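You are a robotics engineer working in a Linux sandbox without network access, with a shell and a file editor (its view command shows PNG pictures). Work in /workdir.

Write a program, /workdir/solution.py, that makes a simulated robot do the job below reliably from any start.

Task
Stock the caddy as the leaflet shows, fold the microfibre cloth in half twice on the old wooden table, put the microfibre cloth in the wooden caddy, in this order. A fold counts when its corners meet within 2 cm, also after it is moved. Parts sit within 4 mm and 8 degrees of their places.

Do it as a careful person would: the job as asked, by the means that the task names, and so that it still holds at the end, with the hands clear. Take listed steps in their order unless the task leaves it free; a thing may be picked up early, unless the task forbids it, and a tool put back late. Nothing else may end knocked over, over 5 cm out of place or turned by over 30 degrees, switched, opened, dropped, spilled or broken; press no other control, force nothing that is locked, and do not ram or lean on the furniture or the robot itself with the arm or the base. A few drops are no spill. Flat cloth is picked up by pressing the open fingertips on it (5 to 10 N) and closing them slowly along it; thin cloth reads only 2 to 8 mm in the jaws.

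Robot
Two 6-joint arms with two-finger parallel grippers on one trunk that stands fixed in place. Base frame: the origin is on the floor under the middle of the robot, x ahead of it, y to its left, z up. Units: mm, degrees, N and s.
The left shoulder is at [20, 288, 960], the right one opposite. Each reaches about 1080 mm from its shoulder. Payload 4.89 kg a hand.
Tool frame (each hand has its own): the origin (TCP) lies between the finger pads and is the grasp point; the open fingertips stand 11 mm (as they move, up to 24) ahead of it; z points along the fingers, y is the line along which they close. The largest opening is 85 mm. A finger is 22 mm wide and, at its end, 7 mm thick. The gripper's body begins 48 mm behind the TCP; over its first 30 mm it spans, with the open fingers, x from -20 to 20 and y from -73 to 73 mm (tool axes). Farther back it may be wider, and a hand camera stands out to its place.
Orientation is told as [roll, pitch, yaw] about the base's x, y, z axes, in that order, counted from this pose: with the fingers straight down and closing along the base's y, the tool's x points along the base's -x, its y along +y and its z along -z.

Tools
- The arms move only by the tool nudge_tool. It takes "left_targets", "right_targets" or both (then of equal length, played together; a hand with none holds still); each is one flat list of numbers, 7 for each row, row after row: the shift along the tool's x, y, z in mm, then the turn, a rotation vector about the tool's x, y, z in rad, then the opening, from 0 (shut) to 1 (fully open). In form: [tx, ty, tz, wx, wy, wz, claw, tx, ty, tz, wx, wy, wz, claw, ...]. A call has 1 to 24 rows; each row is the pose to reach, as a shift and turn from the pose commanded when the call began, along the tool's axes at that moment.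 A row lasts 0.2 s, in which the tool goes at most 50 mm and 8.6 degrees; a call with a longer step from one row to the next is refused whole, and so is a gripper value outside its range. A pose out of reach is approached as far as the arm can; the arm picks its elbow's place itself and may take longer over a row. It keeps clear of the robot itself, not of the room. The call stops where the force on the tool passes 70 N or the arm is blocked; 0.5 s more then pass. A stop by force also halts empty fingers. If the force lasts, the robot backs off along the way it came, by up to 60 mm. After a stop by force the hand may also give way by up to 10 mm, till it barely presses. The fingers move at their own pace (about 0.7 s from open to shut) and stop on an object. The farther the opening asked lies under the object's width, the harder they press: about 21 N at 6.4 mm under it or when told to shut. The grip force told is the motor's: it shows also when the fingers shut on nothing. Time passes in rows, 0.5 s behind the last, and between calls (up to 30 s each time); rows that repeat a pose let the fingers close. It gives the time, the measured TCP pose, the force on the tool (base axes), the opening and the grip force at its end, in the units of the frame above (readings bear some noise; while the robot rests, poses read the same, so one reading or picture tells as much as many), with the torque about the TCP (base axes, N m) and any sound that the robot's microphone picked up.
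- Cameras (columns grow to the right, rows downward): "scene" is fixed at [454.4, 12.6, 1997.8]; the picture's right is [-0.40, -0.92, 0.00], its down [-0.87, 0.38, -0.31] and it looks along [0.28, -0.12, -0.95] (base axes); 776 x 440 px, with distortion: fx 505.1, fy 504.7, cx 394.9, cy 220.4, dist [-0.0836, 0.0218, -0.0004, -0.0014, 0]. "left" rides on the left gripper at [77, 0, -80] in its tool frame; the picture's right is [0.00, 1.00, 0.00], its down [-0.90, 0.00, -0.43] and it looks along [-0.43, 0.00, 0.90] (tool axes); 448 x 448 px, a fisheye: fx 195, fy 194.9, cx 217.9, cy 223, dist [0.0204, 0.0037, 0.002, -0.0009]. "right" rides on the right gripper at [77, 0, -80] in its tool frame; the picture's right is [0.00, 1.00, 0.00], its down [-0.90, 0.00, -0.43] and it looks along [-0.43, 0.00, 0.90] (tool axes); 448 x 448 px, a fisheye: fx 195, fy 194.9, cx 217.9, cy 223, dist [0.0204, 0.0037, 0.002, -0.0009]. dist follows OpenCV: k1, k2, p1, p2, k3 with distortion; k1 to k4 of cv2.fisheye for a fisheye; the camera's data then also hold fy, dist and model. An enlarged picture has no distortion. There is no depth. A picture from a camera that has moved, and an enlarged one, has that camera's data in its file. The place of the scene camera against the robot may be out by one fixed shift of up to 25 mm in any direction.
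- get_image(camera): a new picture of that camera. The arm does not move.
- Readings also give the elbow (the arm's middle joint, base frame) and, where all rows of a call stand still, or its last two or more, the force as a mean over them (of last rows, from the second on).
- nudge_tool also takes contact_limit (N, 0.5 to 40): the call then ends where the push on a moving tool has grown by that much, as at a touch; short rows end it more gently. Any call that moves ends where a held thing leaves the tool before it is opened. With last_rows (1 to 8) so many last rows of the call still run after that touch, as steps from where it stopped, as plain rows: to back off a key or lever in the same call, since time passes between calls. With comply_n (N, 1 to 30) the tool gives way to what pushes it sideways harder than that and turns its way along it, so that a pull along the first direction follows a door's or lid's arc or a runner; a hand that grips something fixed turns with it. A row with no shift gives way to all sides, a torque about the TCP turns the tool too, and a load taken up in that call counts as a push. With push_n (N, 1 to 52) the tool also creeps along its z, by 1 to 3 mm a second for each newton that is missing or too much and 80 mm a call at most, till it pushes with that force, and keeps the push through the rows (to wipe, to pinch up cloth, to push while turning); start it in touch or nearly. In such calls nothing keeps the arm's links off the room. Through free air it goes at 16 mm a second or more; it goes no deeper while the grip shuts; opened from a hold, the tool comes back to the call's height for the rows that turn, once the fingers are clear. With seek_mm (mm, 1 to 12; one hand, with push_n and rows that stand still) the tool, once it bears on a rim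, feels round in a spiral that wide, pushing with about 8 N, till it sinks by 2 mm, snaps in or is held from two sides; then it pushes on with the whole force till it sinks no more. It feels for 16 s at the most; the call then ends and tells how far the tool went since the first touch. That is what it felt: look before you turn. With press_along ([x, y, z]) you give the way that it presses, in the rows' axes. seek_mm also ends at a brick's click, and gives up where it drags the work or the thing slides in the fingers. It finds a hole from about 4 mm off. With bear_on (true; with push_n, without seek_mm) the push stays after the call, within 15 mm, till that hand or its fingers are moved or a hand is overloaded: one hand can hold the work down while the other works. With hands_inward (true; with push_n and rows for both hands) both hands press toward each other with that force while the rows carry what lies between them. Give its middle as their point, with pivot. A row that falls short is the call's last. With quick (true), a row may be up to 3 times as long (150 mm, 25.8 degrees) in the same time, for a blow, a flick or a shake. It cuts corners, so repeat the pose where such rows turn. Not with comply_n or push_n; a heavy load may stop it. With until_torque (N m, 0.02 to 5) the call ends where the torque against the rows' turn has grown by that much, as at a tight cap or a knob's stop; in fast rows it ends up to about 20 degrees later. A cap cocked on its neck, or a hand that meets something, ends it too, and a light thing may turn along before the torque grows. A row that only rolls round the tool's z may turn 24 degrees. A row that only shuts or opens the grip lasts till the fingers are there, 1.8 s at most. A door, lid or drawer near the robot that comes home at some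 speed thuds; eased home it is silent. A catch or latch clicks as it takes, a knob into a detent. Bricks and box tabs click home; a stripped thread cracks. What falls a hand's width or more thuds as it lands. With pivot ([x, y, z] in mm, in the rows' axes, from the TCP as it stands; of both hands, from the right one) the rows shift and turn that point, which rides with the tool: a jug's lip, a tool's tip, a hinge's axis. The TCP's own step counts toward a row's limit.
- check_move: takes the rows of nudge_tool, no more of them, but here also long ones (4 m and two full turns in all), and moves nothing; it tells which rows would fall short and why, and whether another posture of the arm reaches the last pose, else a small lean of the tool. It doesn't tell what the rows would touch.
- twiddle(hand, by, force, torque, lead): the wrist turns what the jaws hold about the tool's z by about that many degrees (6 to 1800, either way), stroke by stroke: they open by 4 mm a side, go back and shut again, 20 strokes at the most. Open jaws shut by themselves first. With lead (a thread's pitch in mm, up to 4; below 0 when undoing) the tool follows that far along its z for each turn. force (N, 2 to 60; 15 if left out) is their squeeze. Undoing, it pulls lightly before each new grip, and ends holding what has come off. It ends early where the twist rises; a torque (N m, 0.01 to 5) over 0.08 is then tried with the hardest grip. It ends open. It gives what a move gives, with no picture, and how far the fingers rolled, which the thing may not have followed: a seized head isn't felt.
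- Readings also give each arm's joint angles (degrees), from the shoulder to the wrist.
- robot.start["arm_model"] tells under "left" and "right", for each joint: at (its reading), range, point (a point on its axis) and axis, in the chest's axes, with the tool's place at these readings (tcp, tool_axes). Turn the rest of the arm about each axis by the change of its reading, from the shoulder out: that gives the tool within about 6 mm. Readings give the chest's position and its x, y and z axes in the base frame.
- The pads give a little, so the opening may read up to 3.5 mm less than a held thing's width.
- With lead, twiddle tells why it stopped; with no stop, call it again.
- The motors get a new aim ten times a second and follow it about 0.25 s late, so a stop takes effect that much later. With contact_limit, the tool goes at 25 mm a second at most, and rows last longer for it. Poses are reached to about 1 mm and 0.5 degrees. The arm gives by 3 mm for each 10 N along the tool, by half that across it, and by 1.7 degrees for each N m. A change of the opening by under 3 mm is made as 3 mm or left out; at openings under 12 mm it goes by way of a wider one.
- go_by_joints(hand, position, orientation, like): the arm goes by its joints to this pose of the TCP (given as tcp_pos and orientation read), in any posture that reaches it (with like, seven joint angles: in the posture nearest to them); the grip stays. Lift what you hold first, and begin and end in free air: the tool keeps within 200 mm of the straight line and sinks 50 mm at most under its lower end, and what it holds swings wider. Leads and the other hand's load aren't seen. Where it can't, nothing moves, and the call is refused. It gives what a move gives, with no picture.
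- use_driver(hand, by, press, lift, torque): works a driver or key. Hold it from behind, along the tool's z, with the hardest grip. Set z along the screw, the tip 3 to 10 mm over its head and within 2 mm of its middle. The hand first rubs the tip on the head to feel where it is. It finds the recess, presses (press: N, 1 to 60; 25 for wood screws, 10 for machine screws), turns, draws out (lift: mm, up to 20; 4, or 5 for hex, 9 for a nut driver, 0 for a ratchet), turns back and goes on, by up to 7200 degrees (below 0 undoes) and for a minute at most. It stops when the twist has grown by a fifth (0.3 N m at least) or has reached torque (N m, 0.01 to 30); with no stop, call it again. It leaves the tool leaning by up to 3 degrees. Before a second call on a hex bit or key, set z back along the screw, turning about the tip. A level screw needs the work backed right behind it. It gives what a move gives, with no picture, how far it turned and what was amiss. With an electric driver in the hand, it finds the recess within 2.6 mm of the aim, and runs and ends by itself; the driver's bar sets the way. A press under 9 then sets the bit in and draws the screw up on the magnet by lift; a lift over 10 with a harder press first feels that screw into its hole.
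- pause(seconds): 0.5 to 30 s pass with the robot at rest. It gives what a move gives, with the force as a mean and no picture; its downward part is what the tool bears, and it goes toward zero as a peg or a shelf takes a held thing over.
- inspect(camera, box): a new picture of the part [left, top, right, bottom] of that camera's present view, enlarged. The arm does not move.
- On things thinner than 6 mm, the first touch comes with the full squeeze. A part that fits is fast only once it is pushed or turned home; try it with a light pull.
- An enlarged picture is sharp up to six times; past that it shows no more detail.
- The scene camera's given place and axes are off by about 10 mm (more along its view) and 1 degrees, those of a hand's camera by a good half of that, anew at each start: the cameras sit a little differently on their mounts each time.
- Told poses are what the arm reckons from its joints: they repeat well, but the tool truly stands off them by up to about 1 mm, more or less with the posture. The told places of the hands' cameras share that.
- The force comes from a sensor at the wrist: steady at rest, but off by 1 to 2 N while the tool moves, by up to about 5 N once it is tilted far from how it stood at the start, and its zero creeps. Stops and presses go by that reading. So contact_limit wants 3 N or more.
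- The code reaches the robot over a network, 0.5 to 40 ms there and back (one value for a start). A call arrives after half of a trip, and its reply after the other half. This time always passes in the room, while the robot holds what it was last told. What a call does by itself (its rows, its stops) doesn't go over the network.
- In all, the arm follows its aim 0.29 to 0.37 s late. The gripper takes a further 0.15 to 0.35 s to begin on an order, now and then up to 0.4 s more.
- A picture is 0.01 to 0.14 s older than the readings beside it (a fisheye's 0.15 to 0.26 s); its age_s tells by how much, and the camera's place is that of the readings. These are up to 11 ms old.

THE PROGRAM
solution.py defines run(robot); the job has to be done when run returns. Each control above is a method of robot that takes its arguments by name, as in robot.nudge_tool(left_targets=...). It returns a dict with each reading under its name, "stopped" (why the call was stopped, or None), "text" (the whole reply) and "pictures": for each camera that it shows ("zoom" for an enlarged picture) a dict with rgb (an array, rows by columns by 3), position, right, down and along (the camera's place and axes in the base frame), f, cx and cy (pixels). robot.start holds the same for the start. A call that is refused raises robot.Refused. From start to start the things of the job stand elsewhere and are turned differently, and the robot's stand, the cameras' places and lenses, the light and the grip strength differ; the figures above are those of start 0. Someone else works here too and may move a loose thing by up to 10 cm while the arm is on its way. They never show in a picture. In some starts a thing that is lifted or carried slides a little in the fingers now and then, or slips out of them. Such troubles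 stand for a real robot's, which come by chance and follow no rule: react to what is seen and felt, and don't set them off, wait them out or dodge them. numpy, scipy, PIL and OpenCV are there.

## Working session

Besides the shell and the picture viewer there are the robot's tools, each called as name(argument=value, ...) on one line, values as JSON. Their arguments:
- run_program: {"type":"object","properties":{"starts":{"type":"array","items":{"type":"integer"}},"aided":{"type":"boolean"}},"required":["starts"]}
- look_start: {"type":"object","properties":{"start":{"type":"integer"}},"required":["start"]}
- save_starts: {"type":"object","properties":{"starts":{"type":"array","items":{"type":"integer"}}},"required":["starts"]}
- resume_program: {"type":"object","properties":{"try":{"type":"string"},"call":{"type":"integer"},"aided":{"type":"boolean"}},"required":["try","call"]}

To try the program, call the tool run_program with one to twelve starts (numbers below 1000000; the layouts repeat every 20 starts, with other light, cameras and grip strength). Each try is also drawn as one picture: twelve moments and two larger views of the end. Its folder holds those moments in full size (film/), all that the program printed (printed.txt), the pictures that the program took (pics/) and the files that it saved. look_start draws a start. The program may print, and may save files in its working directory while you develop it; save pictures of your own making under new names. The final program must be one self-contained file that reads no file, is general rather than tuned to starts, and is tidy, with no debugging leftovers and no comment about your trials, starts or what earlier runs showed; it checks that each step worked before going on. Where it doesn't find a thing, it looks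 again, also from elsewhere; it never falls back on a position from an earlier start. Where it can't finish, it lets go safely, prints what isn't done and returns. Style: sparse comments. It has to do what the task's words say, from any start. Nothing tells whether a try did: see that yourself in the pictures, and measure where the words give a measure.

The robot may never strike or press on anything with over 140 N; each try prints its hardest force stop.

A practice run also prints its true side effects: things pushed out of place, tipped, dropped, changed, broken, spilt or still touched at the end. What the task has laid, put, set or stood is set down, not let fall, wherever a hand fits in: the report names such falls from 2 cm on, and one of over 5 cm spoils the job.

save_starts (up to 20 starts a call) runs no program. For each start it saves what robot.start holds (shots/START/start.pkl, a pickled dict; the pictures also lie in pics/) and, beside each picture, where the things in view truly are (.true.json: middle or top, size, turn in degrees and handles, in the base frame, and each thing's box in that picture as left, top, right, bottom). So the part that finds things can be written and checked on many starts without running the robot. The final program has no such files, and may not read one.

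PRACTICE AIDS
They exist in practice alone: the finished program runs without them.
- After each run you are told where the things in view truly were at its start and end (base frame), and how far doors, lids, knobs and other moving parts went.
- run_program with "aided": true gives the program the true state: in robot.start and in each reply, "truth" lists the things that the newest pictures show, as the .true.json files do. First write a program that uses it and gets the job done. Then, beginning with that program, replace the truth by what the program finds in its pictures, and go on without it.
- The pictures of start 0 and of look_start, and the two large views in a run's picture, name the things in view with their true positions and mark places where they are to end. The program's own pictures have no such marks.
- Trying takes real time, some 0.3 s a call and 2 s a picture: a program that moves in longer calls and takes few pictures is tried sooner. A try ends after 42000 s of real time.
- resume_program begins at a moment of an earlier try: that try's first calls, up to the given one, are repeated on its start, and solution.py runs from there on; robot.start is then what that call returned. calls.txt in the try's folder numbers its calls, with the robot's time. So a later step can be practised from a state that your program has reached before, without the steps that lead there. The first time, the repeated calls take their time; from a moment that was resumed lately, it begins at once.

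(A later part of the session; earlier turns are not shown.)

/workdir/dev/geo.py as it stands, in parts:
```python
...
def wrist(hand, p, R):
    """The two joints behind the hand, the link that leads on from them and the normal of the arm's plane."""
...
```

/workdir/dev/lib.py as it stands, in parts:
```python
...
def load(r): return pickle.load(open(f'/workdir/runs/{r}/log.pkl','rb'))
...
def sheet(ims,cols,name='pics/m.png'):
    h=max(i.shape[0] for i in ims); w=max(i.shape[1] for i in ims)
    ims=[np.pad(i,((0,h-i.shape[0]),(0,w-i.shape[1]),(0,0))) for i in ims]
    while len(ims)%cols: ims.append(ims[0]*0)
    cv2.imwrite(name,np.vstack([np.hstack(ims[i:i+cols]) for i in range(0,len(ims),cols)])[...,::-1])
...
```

run_program(starts=[220,221,222,223,224,225,226,227,228,229,230,231], aided=true)

```text
start 220: the program ran to its end; ended at 629 s after 314 calls; force stops 0; side effects: none; picture: runs/024_start220/film.png
truly, at the start (base frame, mm): wooden caddy middle [730.0, -178.0, 765.0], turned -90.0 degrees; orange screw jar middle [574.0, -337.0, 780.0], turned 13.0 degrees; green grease tub middle [591.0, -418.0, 776.0], turned -176.0 degrees; blue cleaner can middle [662.0, -322.0, 806.0], turned -71.0 degrees; yellow oil bottle middle [955.0, -360.0, 801.0], turned -166.0 degrees; small black torch middle [817.0, -436.0, 809.0], turned 41.0 degrees; red round brush middle [727.0, -393.0, 803.0], turned -77.0 degrees; microfibre cloth middle [700.0, 125.0, 753.0], its own corners [[553.0, 310.0, 754.0], [519.0, -11.0, 753.0], [839.0, -53.0, 754.0], [874.0, 269.0, 753.0]], 100% lying open; old wooden table top [890.0, 150.0, 750.0], turned -90.0 degrees; wooden caddy top [676.0, -177.0, 756.0], turned -90.0 degrees
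truly, at the end (base frame, mm): wooden caddy middle [730.0, -178.0, 765.0], turned -91.0 degrees; orange screw jar middle [850.0, -238.0, 786.0], turned 31.0 degrees; green grease tub middle [573.0, -335.0, 774.0], turned 176.0 degrees; blue cleaner can middle [807.0, -179.0, 812.0], turned -66.0 degrees; yellow oil bottle middle [948.0, -421.0, 765.0], turned 173.0 degrees; small black torch middle [869.0, -179.0, 815.0], turned 63.0 degrees; red round brush middle [800.0, -103.0, 809.0], turned -117.0 degrees; microfibre cloth middle [700.0, 125.0, 753.0], its own corners [[553.0, 310.0, 754.0], [519.0, -11.0, 753.0], [839.0, -53.0, 754.0], [874.0, 269.0, 753.0]], 100% lying open; old wooden table top [890.0, 150.0, 750.0], turned -90.0 degrees; wooden caddy top [676.0, -177.0, 756.0], turned -91.0 degrees; vice jaw middle [490.0, 630.0, 820.0], slid to 0.0 (shut 0.0, open 80.0); vice screw bar middle [415.0, 630.0, 796.0], turned to 0.0 degrees (shut 0.0, open 200.0); leaflet middle [1104.0, -16.0, 883.0], turned -88.0 degrees
truly, parts that move: vice jaw slides from 0 (shut) to 80 (open) mm: 0 at the start, 0 to 0 on the way, 0 at the end; vice screw bar turns from 0 (shut) to 200 (open) degrees: 0 at the start, 0 to 0 on the way, 0 at the end
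['screw jar A ok', 'grease tub None the grease tub would not go in', 'oil bottle C oil bottle: it is nowhere to be seen']

start 221: the program ran to its end; ended at 457 s after 206 calls; force stops 0; side effects: none; picture: runs/024_start221/film.png
truly, at the start (base frame, mm): wooden caddy middle [698.0, -45.0, 765.0], turned -90.0 degrees; orange screw jar middle [534.0, -260.0, 780.0], turned -48.0 degrees; green grease tub middle [734.0, -195.0, 776.0], turned 138.0 degrees; blue cleaner can middle [920.0, -193.0, 806.0], turned 117.0 degrees; yellow oil bottle middle [842.0, -247.0, 801.0], turned -49.0 degrees; small black torch middle [916.0, -115.0, 809.0], turned 91.0 degrees; red round brush middle [605.0, -225.0, 803.0], turned -70.0 degrees; microfibre cloth middle [760.0, 253.0, 753.0], its own corners [[575.0, 400.0, 754.0], [613.0, 79.0, 753.0], [934.0, 111.0, 754.0], [896.0, 432.0, 753.0]], 100% lying open; old wooden table top [890.0, 300.0, 750.0], turned -90.0 degrees; wooden caddy top [643.0, -45.0, 756.0], turned -90.0 degrees; tumbler middle [800.0, 650.0, 796.0], turned -90.0 degrees
truly, at the end (base frame, mm): wooden caddy middle [698.0, -45.0, 765.0], turned -90.0 degrees; orange screw jar middle [819.0, -103.0, 786.0], turned -48.0 degrees; green grease tub middle [819.0, 13.0, 782.0], turned -82.0 degrees; blue cleaner can middle [773.0, -45.0, 812.0], turned 118.0 degrees; yellow oil bottle middle [767.0, -122.0, 807.0], turned -101.0 degrees; small black torch middle [836.0, -44.0, 815.0], turned 133.0 degrees; red round brush middle [766.0, 31.0, 809.0], turned 109.0 degrees; microfibre cloth middle [760.0, 253.0, 753.0], its own corners [[575.0, 400.0, 754.0], [613.0, 79.0, 753.0], [934.0, 111.0, 754.0], [896.0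, 432.0, 753.0]], 100% lying open; old wooden table top [890.0, 300.0, 750.0], turned -90.0 degrees; wooden caddy top [643.0, -45.0, 756.0], turned -90.0 degrees; leaflet middle [1098.0, 178.0, 883.0], turned -100.0 degrees; vice jaw middle [490.0, 780.0, 820.0], slid to 0.0 (shut 0.0, open 80.0); vice screw bar middle [415.0, 780.0, 796.0], turned to 0.0 degrees (shut 0.0, open 200.0)
truly, parts that move: vice jaw slides from 0 (shut) to 80 (open) mm: 0 at the start, 0 to 0 on the way, 0 at the end; vice screw bar turns from 0 (shut) to 200 (open) degrees: 0 at the start, 0 to 0 on the way, 0 at the end
['grease tub A ok', 'torch C ok']

start 222: the program ran to its end; ended at 400 s after 195 calls; force stops 0; side effects: none; picture: runs/024_start222/film.png
truly, at the start (base frame, mm): wooden caddy middle [631.0, -246.0, 765.0], turned -91.0 degrees; orange screw jar middle [488.0, -464.0, 780.0], turned 3.0 degrees; green grease tub middle [612.0, -403.0, 776.0], turned -90.0 degrees; blue cleaner can middle [855.0, -442.0, 806.0], turned 109.0 degrees; yellow oil bottle middle [487.0, -388.0, 801.0], turned 18.0 degrees; small black torch middle [702.0, -410.0, 809.0], turned 39.0 degrees; red round brush middle [553.0, -385.0, 803.0], turned -89.0 degrees; microfibre cloth middle [661.0, 97.0, 753.0], its own corners [[479.0, 248.0, 754.0], [510.0, -73.0, 753.0], [832.0, -49.0, 754.0], [801.0, 273.0, 753.0]], 100% lying open; old wooden table top [840.0, 100.0, 750.0], turned -90.0 degrees; wooden caddy top [576.0, -245.0, 756.0], turned -91.0 degrees
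truly, at the end (base frame, mm): wooden caddy middle [630.0, -246.0, 765.0], turned -91.0 degrees; orange screw jar middle [750.0, -306.0, 786.0], turned -4.0 degrees; green grease tub middle [752.0, -191.0, 782.0], turned -90.0 degrees; blue cleaner can middle [705.0, -248.0, 812.0], turned -21.0 degrees; yellow oil bottle middle [697.0, -324.0, 807.0], turned 10.0 degrees; small black torch middle [767.0, -248.0, 815.0], turned 39.0 degrees; red round brush middle [700.0, -173.0, 809.0], turned 125.0 degrees; microfibre cloth middle [661.0, 97.0, 753.0], its own corners [[479.0, 248.0, 754.0], [510.0, -73.0, 753.0], [832.0, -49.0, 754.0], [801.0, 273.0, 753.0]], 100% lying open; old wooden table top [840.0, 100.0, 750.0], turned -90.0 degrees; wooden caddy top [575.0, -245.0, 756.0], turned -91.0 degrees; vice jaw middle [440.0, 580.0, 820.0], slid to 0.0 (shut 0.0, open 80.0); vice screw bar middle [365.0, 580.0, 796.0], turned to 0.0 degrees (shut 0.0, open 200.0); leaflet middle [1005.0, -156.0, 883.0], turned -101.0 degrees
truly, parts that move: vice jaw slides from 0 (shut) to 80 (open) mm: 0 at the start, 0 to 0 on the way, 0 at the end; vice screw bar turns from 0 (shut) to 200 (open) degrees: 0 at the start, 0 to 0 on the way, 0 at the end
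['cleaner can A ok', 'brush C ok']

start 223: the program ran to its end; ended at 477 s after 254 calls; force stops 0; side effects: none; picture: runs/024_start223/film.png
truly, at the start (base frame, mm): wooden caddy middle [668.0, -184.0, 765.0], turned -92.0 degrees; orange screw jar middle [842.0, -378.0, 780.0], turned -126.0 degrees; green grease tub middle [531.0, -407.0, 776.0], turned -71.0 degrees; blue cleaner can middle [654.0, -363.0, 806.0], turned -85.0 degrees; yellow oil bottle middle [725.0, -339.0, 801.0], turned 103.0 degrees; small black torch middle [462.0, -405.0, 809.0], turned -10.0 degrees; red round brush middle [686.0, -415.0, 803.0], turned -128.0 degrees; microfibre cloth middle [697.0, 112.0, 753.0], its own corners [[503.0, 248.0, 754.0], [561.0, -70.0, 753.0], [879.0, -19.0, 754.0], [822.0, 299.0, 753.0]], 100% lying open; old wooden table top [840.0, 150.0, 750.0], turned -90.0 degrees; wooden caddy top [614.0, -181.0, 756.0], turned -92.0 degrees
truly, at the end (base frame, mm): wooden caddy middle [668.0, -184.0, 765.0], turned -92.0 degrees; orange screw jar middle [786.0, -246.0, 786.0], turned -125.0 degrees; green grease tub middle [792.0, -131.0, 782.0], turned -71.0 degrees; blue cleaner can middle [744.0, -186.0, 812.0], turned -91.0 degrees; yellow oil bottle middle [873.0, -351.0, 765.0], turned -5.0 degrees; small black torch middle [805.0, -188.0, 815.0], turned -15.0 degrees; red round brush middle [741.0, -110.0, 809.0], turned -30.0 degrees; microfibre cloth middle [697.0, 112.0, 753.0], its own corners [[503.0, 248.0, 754.0], [561.0, -70.0, 753.0], [879.0, -19.0, 754.0], [822.0, 299.0, 753.0]], 100% lying open; old wooden table top [840.0, 150.0, 750.0], turned -90.0 degrees; wooden caddy top [614.0, -181.0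, 756.0], turned -92.0 degrees; vice jaw middle [440.0, 630.0, 820.0], slid to 0.0 (shut 0.0, open 80.0); leaflet middle [1000.0, 0.0, 883.0], turned -100.0 degrees; vice screw bar middle [365.0, 630.0, 796.0], turned to 0.0 degrees (shut 0.0, open 200.0); tumbler middle [750.0, 500.0, 796.0], turned -90.0 degrees
truly, parts that move: vice jaw slides from 0 (shut) to 80 (open) mm: 0 at the start, 0 to 0 on the way, 0 at the end; vice screw bar turns from 0 (shut) to 200 (open) degrees: 0 at the start, 0 to 0 on the way, 0 at the end
['screw jar C ok', 'oil bottle A the oil bottle would not go in']

start 224: the program did not end by itself; ended at 306 s after 152 calls; force stops 0; side effects: cd torch is still touched; picture: runs/024_start224/film.png
truly, at the start (base frame, mm): wooden caddy middle [690.0, -135.0, 765.0], turned -87.0 degrees; orange screw jar middle [495.0, -327.0, 780.0], turned 145.0 degrees; green grease tub middle [587.0, -296.0, 776.0], turned -70.0 degrees; blue cleaner can middle [974.0, -211.0, 806.0], turned -67.0 degrees; yellow oil bottle middle [783.0, -374.0, 801.0], turned -39.0 degrees; small black torch middle [867.0, -293.0, 809.0], turned 1.0 degrees; red round brush middle [705.0, -288.0, 803.0], turned -92.0 degrees; microfibre cloth middle [668.0, 205.0, 753.0], its own corners [[465.0, 327.0, 754.0], [546.0, 14.0, 753.0], [860.0, 87.0, 754.0], [779.0, 401.0, 753.0]], 100% lying open; old wooden table top [840.0, 200.0, 750.0], turned -90.0 degrees; wooden caddy top [636.0, -138.0, 756.0], turned -87.0 degrees; leaflet middle [1027.0, 82.0, 883.0], turned -96.0 degrees; tumbler middle [750.0, 550.0, 796.0], turned -90.0 degrees
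truly, at the end (base frame, mm): wooden caddy middle [690.0, -135.0, 765.0], turned -87.0 degrees; orange screw jar middle [813.0, -188.0, 786.0], turned 145.0 degrees; green grease tub middle [809.0, -72.0, 782.0], turned -81.0 degrees; blue cleaner can middle [766.0, -132.0, 812.0], turned -60.0 degrees; yellow oil bottle middle [762.0, -208.0, 807.0], turned -76.0 degrees; small black torch middle [634.0, -137.0, 770.0], turned -85.0 degrees; red round brush middle [705.0, -288.0, 803.0], turned -92.0 degrees; microfibre cloth middle [668.0, 205.0, 753.0], its own corners [[465.0, 327.0, 754.0], [546.0, 14.0, 753.0], [860.0, 87.0, 754.0], [779.0, 401.0, 753.0]], 100% lying open; old wooden table top [840.0, 200.0, 750.0], turned -90.0 degrees; wooden caddy top [636.0, -138.0, 756.0], turned -87.0 degrees; vice jaw middle [440.0, 680.0, 820.0], slid to 0.0 (shut 0.0, open 80.0); vice screw bar middle [365.0, 680.0, 796.0], turned to 0.0 degrees (shut 0.0, open 200.0); tumbler middle [750.0, 550.0, 796.0], turned -90.0 degrees
truly, parts that move: vice jaw slides from 0 (shut) to 80 (open) mm: 0 at the start, 0 to 0 on the way, 0 at the end; vice screw bar turns from 0 (shut) to 200 (open) degrees: 0 at the start, 0 to 0 on the way, 0 at the end
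solution.py:211: UserWarning: Graph has negative weights: dijkstra will give inaccurate results if the graph contains negative cycles. Consider johnson or bellman_ford.
  before = dijkstra(graph.tocsr(), False, index[end], True)[1]
terminate called after throwing an instance of 'std::bad_alloc'
  what():  std::bad_alloc

start 225: the program ran to its end; ended at 357 s after 182 calls; force stops 0; side effects: none; picture: runs/024_start225/film.png
truly, at the start (base frame, mm): wooden caddy middle [678.0, -143.0, 765.0], turned -90.0 degrees; orange screw jar middle [522.0, -328.0, 780.0], turned 2.0 degrees; green grease tub middle [644.0, -310.0, 776.0], turned -93.0 degrees; blue cleaner can middle [912.0, -334.0, 806.0], turned 153.0 degrees; yellow oil bottle middle [834.0, -379.0, 801.0], turned -28.0 degrees; small black torch middle [756.0, -325.0, 809.0], turned -168.0 degrees; red round brush middle [729.0, -376.0, 803.0], turned -82.0 degrees; microfibre cloth middle [680.0, 223.0, 753.0], its own corners [[509.0, 386.0, 754.0], [518.0, 63.0, 753.0], [841.0, 66.0, 754.0], [832.0, 389.0, 753.0]], 100% lying open; old wooden table top [840.0, 200.0, 750.0], turned -90.0 degrees; wooden caddy top [624.0, -143.0, 756.0], turned -90.0 degrees
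truly, at the end (base frame, mm): wooden caddy middle [679.0, -143.0, 765.0], turned -90.0 degrees; orange screw jar middle [799.0, -200.0, 786.0], turned 3.0 degrees; green grease tub middle [801.0, -84.0, 782.0], turned -93.0 degrees; blue cleaner can middle [754.0, -142.0, 812.0], turned 163.0 degrees; yellow oil bottle middle [747.0, -219.0, 807.0], turned -81.0 degrees; small black torch middle [816.0, -141.0, 815.0], turned -173.0 degrees; red round brush middle [596.0, -215.0, 767.0], turned -79.0 degrees; microfibre cloth middle [680.0, 223.0, 753.0], its own corners [[509.0, 386.0, 754.0], [518.0, 63.0, 753.0], [841.0, 66.0, 754.0], [832.0, 389.0, 753.0]], 100% lying open; old wooden table top [840.0, 200.0, 750.0], turned -90.0 degrees; wooden caddy top [624.0, -143.0, 756.0], turned -90.0 degrees; vice jaw middle [440.0, 680.0, 820.0], slid to 0.0 (shut 0.0, open 80.0); vice screw bar middle [365.0, 680.0, 796.0], turned to 0.0 degrees (shut 0.0, open 200.0); tumbler middle [750.0, 550.0, 796.0], turned -90.0 degrees
truly, parts that move: vice jaw slides from 0 (shut) to 80 (open) mm: 0 at the start, 0 to 0 on the way, 0 at the end; vice screw bar turns from 0 (shut) to 200 (open) degrees: 0 at the start, 0 to 0 on the way, 0 at the end
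['cleaner can C ok', 'brush A brush: no grip within reach']

start 226: the program ran to its end; ended at 771 s after 361 calls; force stops 0; side effects: cd brush on the floor; picture: runs/024_start226/film.png
truly, at the start (base frame, mm): wooden caddy middle [722.0, -184.0, 765.0], turned -87.0 degrees; orange screw jar middle [534.0, -348.0, 780.0], turned 60.0 degrees; green grease tub middle [743.0, -342.0, 776.0], turned -72.0 degrees; blue cleaner can middle [561.0, -428.0, 806.0], turned -101.0 degrees; yellow oil bottle middle [938.0, -328.0, 801.0], turned 58.0 degrees; small black torch middle [796.0, -415.0, 809.0], turned -5.0 degrees; red round brush middle [677.0, -394.0, 803.0], turned -95.0 degrees; microfibre cloth middle [721.0, 116.0, 753.0], its own corners [[570.0, 298.0, 754.0], [543.0, -24.0, 753.0], [863.0, -59.0, 754.0], [892.0, 264.0, 753.0]], 100% lying open; old wooden table top [890.0, 150.0, 750.0], turned -90.0 degrees; wooden caddy top [668.0, -186.0, 756.0], turned -87.0 degrees
truly, at the end (base frame, mm): wooden caddy middle [722.0, -184.0, 765.0], turned -87.0 degrees; orange screw jar middle [844.0, -236.0, 786.0], turned 57.0 degrees; green grease tub middle [841.0, -121.0, 782.0], turned -72.0 degrees; blue cleaner can middle [798.0, -181.0, 812.0], turned -101.0 degrees; yellow oil bottle middle [690.0, -349.0, 765.0], turned 57.0 degrees; small black torch middle [861.0, -176.0, 815.0], turned 17.0 degrees; red round brush middle [592.0, -735.0, 11.0], turned 159.0 degrees; microfibre cloth middle [721.0, 116.0, 753.0], its own corners [[570.0, 298.0, 754.0], [543.0, -24.0, 753.0], [863.0, -59.0, 754.0], [892.0, 264.0, 753.0]], 100% lying open; old wooden table top [890.0, 150.0, 750.0], turned -90.0 degrees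; wooden caddy top [668.0, -186.0, 756.0], turned -87.0 degrees; vice jaw middle [490.0, 630.0, 820.0], slid to 0.0 (shut 0.0, open 80.0); vice screw bar middle [415.0, 630.0, 796.0], turned to 0.0 degrees (shut 0.0, open 200.0)
truly, parts that move: vice jaw slides from 0 (shut) to 80 (open) mm: 0 at the start, 0 to 0 on the way, 0 at the end; vice screw bar turns from 0 (shut) to 200 (open) degrees: 0 at the start, 0 to 0 on the way, 0 at the end
['screw jar B ok', 'oil bottle D oil bottle: it is nowhere to be seen', 'brush None brush: it is nowhere to be seen']

start 227: the program ran to its end; ended at 655 s after 299 calls; force stops 0; side effects: cd brush on the floor; picture: runs/024_start227/film.png
truly, at the start (base frame, mm): wooden caddy middle [748.0, -131.0, 765.0], turned -89.0 degrees; orange screw jar middle [688.0, -296.0, 780.0], turned 10.0 degrees; green grease tub middle [828.0, -351.0, 776.0], turned 2.0 degrees; blue cleaner can middle [762.0, -304.0, 806.0], turned -98.0 degrees; yellow oil bottle middle [910.0, -367.0, 801.0], turned -10.0 degrees; small black torch middle [855.0, -276.0, 809.0], turned -133.0 degrees; red round brush middle [769.0, -367.0, 803.0], turned -93.0 degrees; microfibre cloth middle [753.0, 187.0, 753.0], its own corners [[569.0, 336.0, 754.0], [604.0, 15.0, 753.0], [926.0, 43.0, 754.0], [891.0, 365.0, 753.0]], 100% lying open; old wooden table top [940.0, 200.0, 750.0], turned -90.0 degrees; wooden caddy top [694.0, -132.0, 756.0], turned -89.0 degrees
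truly, at the end (base frame, mm): wooden caddy middle [747.0, -130.0, 765.0], turned -88.0 degrees; orange screw jar middle [868.0, -184.0, 786.0], turned 26.0 degrees; green grease tub middle [786.0, -362.0, 774.0], turned -100.0 degrees; blue cleaner can middle [823.0, -128.0, 812.0], turned 8.0 degrees; yellow oil bottle middle [818.0, -203.0, 807.0], turned -99.0 degrees; small black torch middle [884.0, -125.0, 815.0], turned 153.0 degrees; red round brush middle [826.0, -1081.0, 11.0], turned -168.0 degrees; microfibre cloth middle [753.0, 187.0, 753.0], its own corners [[569.0, 336.0, 754.0], [604.0, 15.0, 753.0], [926.0, 43.0, 754.0], [891.0, 365.0, 753.0]], 100% lying open; old wooden table top [940.0, 200.0, 750.0], turned -90.0 degrees; wooden caddy top [692.0, -131.0, 756.0], turned -88.0 degrees; vice jaw middle [540.0, 680.0, 820.0], slid to 0.0 (shut 0.0, open 80.0); vice screw bar middle [465.0, 680.0, 796.0], turned to 0.0 degrees (shut 0.0, open 200.0)
truly, parts that move: vice jaw slides from 0 (shut) to 80 (open) mm: 0 at the start, 0 to 0 on the way, 0 at the end; vice screw bar turns from 0 (shut) to 200 (open) degrees: 0 at the start, 0 to 0 on the way, 0 at the end
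['grease tub B grease tub: no grip within reach', 'torch D ok', 'brush None brush: it is nowhere to be seen']

start 228: the program did not end by itself; ended at 391 s after 175 calls; force stops 0; side effects: cd torch is still touched; picture: runs/024_start228/film.png
truly, at the start (base frame, mm): wooden caddy middle [687.0, -43.0, 765.0], turned -90.0 degrees; orange screw jar middle [584.0, -208.0, 780.0], turned 5.0 degrees; green grease tub middle [775.0, -261.0, 776.0], turned -66.0 degrees; blue cleaner can middle [899.0, -132.0, 806.0], turned -12.0 degrees; yellow oil bottle middle [995.0, -226.0, 801.0], turned -85.0 degrees; small black torch middle [900.0, -206.0, 809.0], turned -12.0 degrees; red round brush middle [700.0, -234.0, 803.0], turned -113.0 degrees; microfibre cloth middle [721.0, 296.0, 753.0], its own corners [[572.0, 480.0, 754.0], [540.0, 158.0, 753.0], [860.0, 119.0, 754.0], [893.0, 441.0, 753.0]], 100% lying open; old wooden table top [890.0, 300.0, 750.0], turned -90.0 degrees; wooden caddy top [633.0, -42.0, 756.0], turned -90.0 degrees
truly, at the end (base frame, mm): wooden caddy middle [688.0, -42.0, 765.0], turned -90.0 degrees; orange screw jar middle [807.0, -100.0, 786.0], turned 6.0 degrees; green grease tub middle [811.0, 16.0, 782.0], turned -66.0 degrees; blue cleaner can middle [765.0, -42.0, 812.0], turned -67.0 degrees; yellow oil bottle middle [756.0, -118.0, 807.0], turned -123.0 degrees; small black torch middle [636.0, -43.0, 770.0], turned -93.0 degrees; red round brush middle [700.0, -234.0, 803.0], turned -113.0 degrees; microfibre cloth middle [721.0, 296.0, 753.0], its own corners [[572.0, 480.0, 754.0], [540.0, 158.0, 753.0], [860.0, 119.0, 754.0], [893.0, 441.0, 753.0]], 100% lying open; old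 wooden table top [890.0, 300.0, 750.0], turned -90.0 degrees; wooden caddy top [633.0, -41.0, 756.0], turned -90.0 degrees; vice jaw middle [490.0, 780.0, 820.0], slid to 0.0 (shut 0.0, open 80.0); vice screw bar middle [415.0, 780.0, 796.0], turned to 0.0 degrees (shut 0.0, open 200.0)
truly, parts that move: vice jaw slides from 0 (shut) to 80 (open) mm: 0 at the start, 0 to 0 on the way, 0 at the end; vice screw bar turns from 0 (shut) to 200 (open) degrees: 0 at the start, 0 to 0 on the way, 0 at the end
solution.py:211: UserWarning: Graph has negative weights: dijkstra will give inaccurate results if the graph contains negative cycles. Consider johnson or bellman_ford.
  before = dijkstra(graph.tocsr(), False, index[end], True)[1]
terminate called after throwing an instance of 'std::bad_alloc'
  what():  std::bad_alloc

start 229: the program ran to its end; ended at 332 s after 167 calls; force stops 0; side effects: none; picture: runs/024_start229/film.png
truly, at the start (base frame, mm): wooden caddy middle [632.0, -158.0, 765.0], turned -90.0 degrees; orange screw jar middle [568.0, -312.0, 780.0], turned -98.0 degrees; green grease tub middle [712.0, -386.0, 776.0], turned 70.0 degrees; blue cleaner can middle [868.0, -179.0, 806.0], turned 130.0 degrees; yellow oil bottle middle [847.0, -265.0, 801.0], turned -93.0 degrees; small black torch middle [488.0, -312.0, 809.0], turned 94.0 degrees; red round brush middle [657.0, -316.0, 803.0], turned -118.0 degrees; microfibre cloth middle [659.0, 183.0, 753.0], its own corners [[518.0, 373.0, 754.0], [473.0, 52.0, 753.0], [792.0, 1.0, 754.0], [837.0, 321.0, 753.0]], 100% lying open; old wooden table top [840.0, 200.0, 750.0], turned -90.0 degrees; wooden caddy top [578.0, -157.0, 756.0], turned -90.0 degrees
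truly, at the end (base frame, mm): wooden caddy middle [632.0, -158.0, 765.0], turned -90.0 degrees; orange screw jar middle [752.0, -217.0, 786.0], turned -106.0 degrees; green grease tub middle [755.0, -100.0, 782.0], turned 70.0 degrees; blue cleaner can middle [709.0, -158.0, 812.0], turned 132.0 degrees; yellow oil bottle middle [702.0, -234.0, 807.0], turned -94.0 degrees; small black torch middle [770.0, -158.0, 815.0], turned 94.0 degrees; red round brush middle [703.0, -82.0, 809.0], turned 167.0 degrees; microfibre cloth middle [659.0, 183.0, 753.0], its own corners [[518.0, 373.0, 754.0], [473.0, 52.0, 753.0], [792.0, 1.0, 754.0], [837.0, 321.0, 753.0]], 100% lying open; old wooden table top [840.0, 200.0, 750.0], turned -90.0 degrees; wooden caddy top [578.0, -157.0, 756.0], turned -90.0 degrees; vice jaw middle [440.0, 680.0, 820.0], slid to 0.0 (shut 0.0, open 80.0); vice screw bar middle [365.0, 680.0, 796.0], turned to 0.0 degrees (shut 0.0, open 200.0); leaflet middle [1036.0, 38.0, 883.0], turned -96.0 degrees; tumbler middle [750.0, 550.0, 796.0], turned -90.0 degrees
truly, parts that move: vice jaw slides from 0 (shut) to 80 (open) mm: 0 at the start, 0 to 0 on the way, 0 at the end; vice screw bar turns from 0 (shut) to 200 (open) degrees: 0 at the start, 0 to 0 on the way, 0 at the end
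['screw jar D ok', 'oil bottle B ok']

start 230: the program did not end by itself; ended at 459 s after 201 calls; force stops 0; side effects: cd torch is still touched; picture: runs/024_start230/film.png
truly, at the start (base frame, mm): wooden caddy middle [647.0, -142.0, 765.0], turned -94.0 degrees; orange screw jar middle [500.0, -357.0, 780.0], turned 4.0 degrees; green grease tub middle [593.0, -309.0, 776.0], turned -87.0 degrees; blue cleaner can middle [942.0, -284.0, 806.0], turned -117.0 degrees; yellow oil bottle middle [750.0, -327.0, 801.0], turned -107.0 degrees; small black torch middle [821.0, -343.0, 809.0], turned 50.0 degrees; red round brush middle [695.0, -335.0, 803.0], turned -109.0 degrees; microfibre cloth middle [701.0, 159.0, 753.0], its own corners [[510.0, 300.0, 754.0], [561.0, -20.0, 753.0], [880.0, 24.0, 754.0], [831.0, 343.0, 753.0]], 100% lying open; old wooden table top [840.0, 200.0, 750.0], turned -90.0 degrees; wooden caddy top [593.0, -138.0, 756.0], turned -94.0 degrees
truly, at the end (base frame, mm): wooden caddy middle [647.0, -142.0, 765.0], turned -94.0 degrees; orange screw jar middle [763.0, -206.0, 786.0], turned 3.0 degrees; green grease tub middle [773.0, -93.0, 782.0], turned -89.0 degrees; blue cleaner can middle [723.0, -147.0, 812.0], turned -109.0 degrees; yellow oil bottle middle [711.0, -222.0, 807.0], turned -107.0 degrees; small black torch middle [593.0, -137.0, 770.0], turned -93.0 degrees; red round brush middle [640.0, -308.0, 761.0], turned -116.0 degrees; microfibre cloth middle [701.0, 159.0, 753.0], its own corners [[510.0, 300.0, 754.0], [561.0, -20.0, 753.0], [880.0, 24.0, 754.0], [831.0, 343.0, 753.0]], 100% lying open; old wooden table top [840.0, 200.0, 750.0], turned -90.0 degrees; wooden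 caddy top [593.0, -138.0, 756.0], turned -94.0 degrees; vice jaw middle [440.0, 680.0, 820.0], slid to 0.0 (shut 0.0, open 80.0); vice screw bar middle [365.0, 680.0, 796.0], turned to 0.0 degrees (shut 0.0, open 200.0); tumbler middle [750.0, 550.0, 796.0], turned -90.0 degrees
truly, parts that move: vice jaw slides from 0 (shut) to 80 (open) mm: 0 at the start, 0 to 0 on the way, 0 at the end; vice screw bar turns from 0 (shut) to 200 (open) degrees: 0 at the start, 0 to 0 on the way, 0 at the end
solution.py:211: UserWarning: Graph has negative weights: dijkstra will give inaccurate results if the graph contains negative cycles. Consider johnson or bellman_ford.
  before = dijkstra(graph.tocsr(), False, index[end], True)[1]
terminate called after throwing an instance of 'std::bad_alloc'
  what():  std::bad_alloc

start 231: the program ran to its end; ended at 378 s after 177 calls; force stops 0; side effects: none; picture: runs/024_start231/film.png
truly, at the start (base frame, mm): wooden caddy middle [634.0, -137.0, 765.0], turned -91.0 degrees; orange screw jar middle [497.0, -357.0, 780.0], turned -84.0 degrees; green grease tub middle [939.0, -339.0, 776.0], turned 121.0 degrees; blue cleaner can middle [583.0, -302.0, 806.0], turned 85.0 degrees; yellow oil bottle middle [909.0, -257.0, 801.0], turned 168.0 degrees; small black torch middle [702.0, -299.0, 809.0], turned 6.0 degrees; red round brush middle [758.0, -348.0, 803.0], turned -66.0 degrees; microfibre cloth middle [666.0, 176.0, 753.0], its own corners [[497.0, 341.0, 754.0], [502.0, 18.0, 753.0], [825.0, 17.0, 754.0], [820.0, 340.0, 753.0]], 100% lying open; old wooden table top [840.0, 200.0, 750.0], turned -90.0 degrees; wooden caddy top [580.0, -136.0, 756.0], turned -91.0 degrees; tumbler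 middle [750.0, 550.0, 796.0], turned -90.0 degrees
truly, at the end (base frame, mm): wooden caddy middle [633.0, -137.0, 765.0], turned -92.0 degrees; orange screw jar middle [752.0, -198.0, 786.0], turned -85.0 degrees; green grease tub middle [756.0, -83.0, 782.0], turned 121.0 degrees; blue cleaner can middle [708.0, -140.0, 812.0], turned 94.0 degrees; yellow oil bottle middle [699.0, -216.0, 807.0], turned 131.0 degrees; small black torch middle [771.0, -140.0, 815.0], turned 6.0 degrees; red round brush middle [705.0, -63.0, 809.0], turned 11.0 degrees; microfibre cloth middle [666.0, 176.0, 753.0], its own corners [[497.0, 341.0, 754.0], [502.0, 18.0, 753.0], [825.0, 17.0, 754.0], [820.0, 340.0, 753.0]], 100% lying open; old wooden table top [840.0, 200.0, 750.0], turned -90.0 degrees; wooden caddy top [579.0, -136.0, 756.0], turned -92.0 degrees; vice jaw middle [440.0, 680.0, 820.0], slid to 0.0 (shut 0.0, open 80.0); vice screw bar middle [365.0, 680.0, 796.0], turned to 0.0 degrees (shut 0.0, open 200.0); leaflet middle [1034.0, 55.0, 883.0], turned -77.0 degrees; tumbler middle [750.0, 550.0, 796.0], turned -90.0 degrees
truly, parts that move: vice jaw slides from 0 (shut) to 80 (open) mm: 0 at the start, 0 to 0 on the way, 0 at the end; vice screw bar turns from 0 (shut) to 200 (open) degrees: 0 at the start, 0 to 0 on the way, 0 at the end
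['cleaner can D ok', 'brush B ok']
```

```bash
cd /workdir; grep -h -E 'SPOILED' runs/024_start*/notes.txt | cut -c1-90; for s in 220; do echo "## $s"; grep -vE ' caddy 0|travel' runs/024_start$s/notes.txt | awk '/SPOILED/{f=1} f' | cut -c1-150 | head -75; done
```

```text
 51   123 SPOILED A screw jar [697.0, -171.0, 786.0] 0
 58   137 SPOILED A grease tub [619.0, -40.0, 780.0] 89
155   341 SPOILED C torch [752.0, 44.0, 839.0] 0
 70   162 SPOILED A cleaner can [545.0, -184.0, 775.0] 90
172   362 SPOILED C brush [687.0, -158.0, 833.0] 0
 30    69 SPOILED C screw jar [767.0, -186.0, 810.0] 0
102   213 SPOILED A oil bottle [585.0, -125.0, 771.0] 90
 66   143 SPOILED C cleaner can [734.0, -136.0, 836.0] 0
138   275 SPOILED A brush [596.0, -215.0, 767.0] 90
 29    62 SPOILED B screw jar [544.0, -349.0, 780.0] 0
113   232 SPOILED D oil bottle [690.0, -349.0, 765.0] 90
 48   106 SPOILED B grease tub [789.0, -350.0, 774.0] 89
149   330 SPOILED D torch [699.0, -231.0, 839.0] 0
 35    77 SPOILED D screw jar [582.0, -257.0, 810.0] 0
106   208 SPOILED B oil bottle [856.0, -267.0, 801.0] 0
 70   154 SPOILED D cleaner can [581.0, -235.0, 836.0] 0
144   289 SPOILED B brush [704.0, -366.0, 761.0] 90
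## 220
 51   123 SPOILED A screw jar [697.0, -171.0, 786.0] 0
 51   123 RETRY screw jar dropped
 57   134 locate screw jar 2 450 0.78 [ 696.9 -171.3  786.5] tilt 0.00 err [-0.1 -0.3  0.5] 0
 57   134 plan 25.74 (0, 0)
 59   137 locate screw jar 1 15 0.73 [ 697.1 -171.4  786.5] tilt 0.00 err [ 0.1 -0.4  0.5] 0
 61   140 locate screw jar 1 15 0.61 [ 696.7 -170.   786.5] tilt 0.00 err [-0.3  1.   0.5] 0
 64   146 grip 54.90 39.90 [-0.3, -0.2, 0.0]
 65   146 reference 0.83 [ 1.4 -0.1 -1.6] [ 0. -0.  0.]
 68   156 held 0.81 [ 0.1 -0.1  0.2] [0. 0. 0.] [ 851.4 -236.5  830.5] tilt 0.10 err [0.4 0.5 0.5] 0
 70   161 lower -0.20 [0.5, -0.1, 0.6]
 72   164 plan 22.00 (0, 0)
 74   169 locate grease tub 1 15 0.90 [ 591.9 -417.9  776. ] tilt 0.00 err [0.9 0.1 0. ] 0
 76   174 locate grease tub 1 15 0.83 [ 591.8 -417.7  776. ] tilt 0.00 err [0.8 0.3 0. ] 0
 79   180 grip 46.50 39.60 [-0.2, 0.1, -0.1]
 80   180 reference 0.90 [ 1.1 -0.7 -1.5] [0. 0. 0.]
 81   188    TRUTH moved green grease tub [591.0, -418.0, 776.0] [573.0, -336.0, 774.0] 89
 83   188 held 0.11 [-23.8   0.1 -16.8] [36.8  0.  13.4] [ 569.  -297.3  826.7] tilt 0.20 err [-4.  38.7 52.7] 89
 84   198 RETRY grease tub it slipped from the fingers
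 90   208 locate grease tub 2 450 0.78 [ 573.  -336.4  772.1] tilt 90.40 err [ 0.  -0.4 -1.9] 89
 90   208 plan 19.26 (0, 38)
 92   218 locate grease tub 1 15 0.95 [ 574.1 -335.7  772.9] tilt 89.90 err [ 1.1  0.3 -1.1] 89
 94   223 locate grease tub 1 15 0.94 [ 573.7 -339.6  775. ] tilt 94.20 err [ 0.7 -3.6  1. ] 89
 97   229 grip 46.80 39.20 [1.7, -1.1, -0.8]
 99   229 held 0.55 [ 1.1 -0.6 -0.2] [0. 0. 0.] [ 573.4 -339.8  774.8] tilt 94.20 err [ 0.4 -4.8  1.8] 89
101   229 held 0.55 [ 0.7 -0.5 -0.2] [0. 0. 0.] [ 573.4 -339.8  774.8] tilt 94.20 err [ 0.4 -4.8  1.8] 89
103   229 held 0.53 [ 0.8 -0.6 -0.2] [0. 0. 0.] [ 573.4 -339.8  774.8] tilt 94.20 err [ 0.4 -4.8  1.8] 89
105   229 held 0.55 [ 0.6 -0.5 -0.2] [0. 0. 0.] [ 573.4 -339.8  774.8] tilt 94.20 err [ 0.4 -4.8  1.8] 89
107   229 held 0.54 [ 0.9 -0.6 -0.3] [0. 0. 0.] [ 573.4 -339.9  774.7] tilt 94.20 err [ 0.4 -4.9  1.7] 89
109   229 held 0.55 [ 0.7 -0.6 -0.2] [0. 0. 0.] [ 573.4 -339.9  774.7] tilt 94.20 err [ 0.4 -4.9  1.7] 89
111   229 held 0.54 [ 0.7 -0.6 -0.2] [0. 0. 0.] [ 573.4 -339.9  774.7] tilt 94.20 err [ 0.4 -4.9  1.7] 89
113   229 held 0.55 [ 0.6 -0.5 -0.1] [0. 0. 0.] [ 573.4 -339.9  774.7] tilt 94.20 err [ 0.4 -4.9  1.7] 89
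115   229 held 0.55 [ 0.5 -0.5 -0.1] [0. 0. 0.] [ 573.4 -339.9  774.7] tilt 94.20 err [ 0.4 -4.9  1.7] 89
117   229 held 0.54 [ 0.7 -0.6 -0.2] [0. 0. 0.] [ 573.4 -339.9  774.7] tilt 94.20 err [ 0.4 -4.9  1.7] 89
119   229 held 0.54 [ 0.8 -0.6 -0.3] [0. 0. 0.] [ 573.4 -339.9  774.7] tilt 94.20 err [ 0.4 -4.9  1.7] 89
121   229 held 0.54 [ 0.7 -0.6 -0.2] [0. 0. 0.] [ 573.4 -339.9  774.7] tilt 94.20 err [ 0.4 -4.9  1.7] 89
123   229 held 0.55 [ 0.7 -0.6 -0.2] [0. 0. 0.] [ 573.4 -339.9  774.7] tilt 94.20 err [ 0.4 -4.9  1.7] 89
125   229 held 0.53 [ 0.8 -0.6 -0.3] [0. 0. 0.] [ 573.4 -339.9  774.7] tilt 94.20 err [ 0.4 -4.9  1.7] 89
127   229 held 0.55 [ 0.7 -0.6 -0.2] [0. 0. 0.] [ 573.4 -339.9  774.7] tilt 94.20 err [ 0.4 -4.9  1.7] 89
129   229 held 0.55 [ 0.8 -0.6 -0.3] [0. 0. 0.] [ 573.4 -339.9  774.7] tilt 94.20 err [ 0.4 -4.9  1.7] 89
131   229 held 0.54 [ 0.7 -0.6 -0.2] [0. 0. 0.] [ 573.4 -339.9  774.7] tilt 94.20 err [ 0.4 -4.9  1.7] 89
133   229 held 0.53 [-0.3 -0.2  0.7] [0. 0. 0.] [ 573.4 -339.9  774.7] tilt 94.20 err [ 0.4 -4.9  1.7] 89
133   229 FAILED the grease tub would not go in
136   256 plan 31.22 (0, 0)
138   260 locate cleaner can 1 15 0.73 [ 662.7 -321.7  806. ] tilt 0.00 err [0.7 0.3 0. ] 0
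140   261 locate cleaner can 1 15 0.72 [ 662.5 -322.   806. ] tilt 0.00 err [ 0.5 -0.   0. ] 0
143   268 grip 37.50 39.10 [0.2, -0.6, 0.6]
144   268 reference 0.76 [ 0.3  0.5 -1.5] [-0.3 -0.4  0. ]
147   278 held 0.80 [ 0.2 -0.1 -0.1] [ 0.  0. -0.] [ 791.  -258.7  855.2] tilt 0.30 err [ 0.  -0.7  0.2] 0
150   284 held 0.86 [ 0.3 -0.5  0.4] [ 0. -0.  0.] [ 805.3 -178.9  855.8] tilt 0.40 err [ 0.3  0.1 -0.2] 1
152   289 lower 0.00 [0.0, 0.2, -0.3]
154   292 plan 25.02 (0, 12)
156   296 locate oil bottle 1 15 0.66 [ 955.2 -360.   801. ] tilt 0.00 err [0.2 0.  0. ] 0
158   299 locate oil bottle 1 15 0.67 [ 954.8 -360.1  801. ] tilt 0.00 err [-0.2 -0.1  0. ] 0
161   306 grip 29.70 39.70 [0.6, -0.3, 0.3]
162   306 reference 0.68 [ 0.3 -0.3 -2.5] [ 2.  -0.3 -0.4]
163   309    TRUTH moved yellow oil bottle [955.0, -360.0, 801.0] [948.0, -423.0, 768.0] 88
163   309    STOP stopped in row 9 (right hand): the held thing left the tool; the commanded pose is now the measured one [953.3, -362.4, 949.5]
163   309     heard thud
163   309 RETRY oil bottle it slipped from the fingers
169   318 locate oil bottle 2 450 0.00
171   324 locate oil bottle 3 450 0.05 [ 584.5 -105.4  807. ] tilt 0.00 err [-363.5  315.6   42. ] 90
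173   329 locate oil bottle 3 450 0.00
175   332 locate oil bottle 3 450 0.00
177   337 locate oil bottle 3 450 0.00
179   342 locate oil bottle 3 450 0.00
179   342 RETRY oil bottle it is nowhere to be seen
185   353 locate oil bottle 2 450 0.00
187   358 locate oil bottle 3 450 0.00
189   362 locate oil bottle 3 450 0.00
191   366 locate oil bottle 3 450 0.00
193   370 locate oil bottle 3 450 0.00
195   375 locate oil bottle 3 450 0.00
195   375 RETRY oil bottle it is nowhere to be seen
201   386 locate oil bottle 2 450 0.00
203   392 locate oil bottle 3 450 0.00
```

```bash
cd /workdir && show(){ echo "## $1"; grep -vE ' caddy 0|travel|reference' runs/024_start$1/notes.txt | awk -v a=$2 -v b=$3 '$1>=a&&$1<=b' | cut -c1-135 | awk '{k=$3" "$4; if(k!=l||$3=="TRUTH")print; l=k}'; }; show 223 102 150; show 227 48 100 | head -24;  grep -h 'TRUTH.*brush' runs/024_start22[67]/notes.txt | head -6; sed -n 79,84p runs/024_start220/calls.txt | cut -c1-250
```

```text
## 223
102   213 SPOILED A oil bottle [585.0, -125.0, 771.0] 90
102   213 RETRY oil bottle dropped
108   223 locate oil bottle 2 450 0.73 [ 583.  -125.8  775.4] tilt 90.00 err [-2.  -0.8  4.4] 90
108   223 plan 20.45 (0, 30)
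111   235 locate oil bottle 1 15 0.71 [ 583.9 -124.9  774. ] tilt 87.20 err [-1.1  0.1  3. ] 90
116   246 grip 30.00 40.20 [-1.2, 1.0, 0.2]
120   258 held 0.68 [ 1.4 -0.2  0.4] [-0.   0.9  0. ] [ 658.7 -199.8  824.4] tilt 39.30 err [-0.3 -0.8  0.4] 39
124   268 held 0.69 [ 0.6 -0.8  1. ] [0.  0.9 0. ] [ 734.2 -262.9  890.3] tilt 0.10 err [-0.8 -0.9 -0.7] 1
126   271    STOP stopped in row 1 (right hand): the arm was blocked (forearm on something outside); the commanded pose is now t [718.2
126   271 lower 64.04 [0.0, 2.4, 0.2]
129   273 held 0.69 [ 0.8 -0.8  0.7] [-0.   0.8 -0. ] [ 734.  -263.3  896.2] tilt 0.10 err [-0.  -1.3 -0.8] 1
131   277    STOP stopped in row 2 (right hand): the arm was blocked (forearm on something outside); the commanded pose is now t [718.4
131   277 lower 64.05 [0.2, 2.6, 0.5]
134   278 held 0.68 [ 1.  -0.8  0.6] [-0.1  0.8 -0.1] [ 734.4 -263.2  896.3] tilt 0.10 err [-0.6 -1.2 -0.7] 1
136   283    STOP stopped in row 2 (right hand): the arm was blocked (forearm on something outside); the commanded pose is now t [720.3
136   283 lower 78.11 [0.0, 2.1, -0.3]
139   285 held 0.70 [ 0.2 -1.2  1.4] [0.1 0.8 0.2] [ 736.8 -262.3  910. ] tilt 0.80 err [-0.2 -1.3 -0. ] 1
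141   289    STOP stopped in row 2 (right hand): the arm was blocked (forearm on something outside); the commanded pose is now t [717.5
141   289 lower 62.89 [0.0, 2.3, 0.4]
144   290 held 0.70 [ 0.4 -1.3  0.4] [-0.1  0.8 -0.1] [ 733.8 -262.3  895. ] tilt 0.30 err [-0.2 -1.3 -1. ] 0
146   295    STOP stopped in row 2 (right hand): the arm was blocked (forearm on something outside); the commanded pose is now t [720.1
146   295 lower 76.39 [0.3, 2.3, -0.4]
149   297 held 0.70 [ 0.2 -0.7  0.4] [-0.   0.6 -0. ] [ 736.3 -261.8  909.1] tilt 0.80 err [ 0.3 -0.8 -0.9] 0
## 227
 48   106 SPOILED B grease tub [789.0, -350.0, 774.0] 89
 48   106 RETRY grease tub dropped
 55   119 locate grease tub 2 450 0.91 [ 789.6 -348.4  767.1] tilt 95.40 err [ 0.6  1.6 -6.9] 89
 55   119 locate cleaner can 1 130 0.86 [ 695.6 -299.7  769. ] tilt 90.80 err [-0.4  2.3  0. ] 90
 55   119 plan -inf None
 55   119 RETRY grease tub no grip within reach
 61   132 locate grease tub 2 450 0.87 [ 789.3 -347.4  766.8] tilt 95.40 err [ 0.3  2.6 -7.2] 89
 61   132 plan -inf None
 61   132 RETRY grease tub no grip within reach
 67   144 locate grease tub 2 450 0.92 [ 788.6 -346.7  767.1] tilt 98.30 err [-0.4  3.3 -6.9] 89
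 67   144 plan -inf None
 67   144 RETRY grease tub no grip within reach
 73   158 locate grease tub 2 450 0.87 [ 788.6 -347.2  768.2] tilt 97.90 err [-0.4  2.8 -5.8] 89
 73   158 plan -inf None
 73   158 RETRY grease tub no grip within reach
 79   170 locate grease tub 2 450 0.88 [ 788.5 -347.2  768.8] tilt 96.90 err [-0.5  2.8 -5.2] 89
 79   170 plan -inf None
 79   170 RETRY grease tub no grip within reach
 85   184 locate grease tub 2 450 0.90 [ 788.5 -346.8  767.5] tilt 98.20 err [-0.5  3.2 -6.5] 89
 85   184 plan -inf None
 85   184 RETRY grease tub no grip within reach
 91   197 locate grease tub 2 450 0.85 [ 788.7 -347.2  769. ] tilt 97.50 err [-0.3  2.8 -5. ] 89
 91   197 plan -inf None
111   230    TRUTH moved red round brush [677.0, -394.0, 803.0] [657.0, -458.0, 766.0] 84
112   232    TRUTH moved red round brush [657.0, -458.0, 766.0] [592.0, -735.0, 11.0] 90
 44   100    TRUTH moved red round brush [769.0, -367.0, 803.0] [736.0, -358.0, 761.0] 90
 45   102    TRUTH moved red round brush [736.0, -358.0, 761.0] [802.0, -957.0, 29.0] 82
 46   104    TRUTH moved red round brush [802.0, -957.0, 29.0] [826.0, -1081.0, 11.0] 90
79 179.5 s nudge_tool
80 179.5 s inspect
81 188.2 s nudge_tool
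82 188.2 s get_image
83 188.3 s inspect
84 198.0 s nudge_tool
```

```bash
cd /workdir && cat > /tmp/v.py <<'E'
import os; os.environ['PARTS']='head geo see items scene'
exec(open('/workdir/dev/lib.py').read())
L,T=load('024_start220'); ims=[]
for e in L:
    if e['n'] in (80,82,83): print(e['n'],e['p'],e['w']); ims.append(cv2.resize(e['pic']['rgb'],(400,400)))
for e in L:
    if e['n'] in (167,169,171): ims.append(cv2.resize(e['pic']['rgb'],(400,400))); print(e['n'],e['p'])
sheet(ims,3)
L,T=load('024_start223')
for e in L:
    if e['n'] in (123,128): print(e['p'],e['R'].round(2).tolist(),wrist('right',e['p'],e['R'])[0])
E
python /tmp/v.py; ls runs/024_start223/film | head -20; grep -i 'elbow' runs/024_start223/*.txt | head -2
```

```text
80 [ 591.4 -417.4  800.3] 46.5
82 [ 569. -297.  851.] 13.2
83 [ 569. -297.  851.] 13.2
167 [ 825.  -361.1 1011.5]
169 [ 825.1 -400.5 1011.8]
171 [ 827.2 -323.3 1011. ]
[ 718.7 -274.8  900.3] [[0.39, 0.61, 0.69], [0.3, -0.79, 0.53], [0.87, 0.0, -0.5]] [[ 486.53 -386.39  947.28]
 [ 454.69 -516.56  947.28]]
[ 718.5 -275.2  906.2] [[0.39, 0.61, 0.69], [0.3, -0.79, 0.53], [0.87, 0.0, -0.5]] [[ 486.43 -386.96  953.31]
 [ 454.41 -517.07  953.31]]
00_0s.png
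01_26s.png
02_55s.png
03_83s.png
04_101s.png
05_140s.png
06_172s.png
07_220s.png
08_270s.png
09_336s.png
10_401s.png
11_477s.png
```

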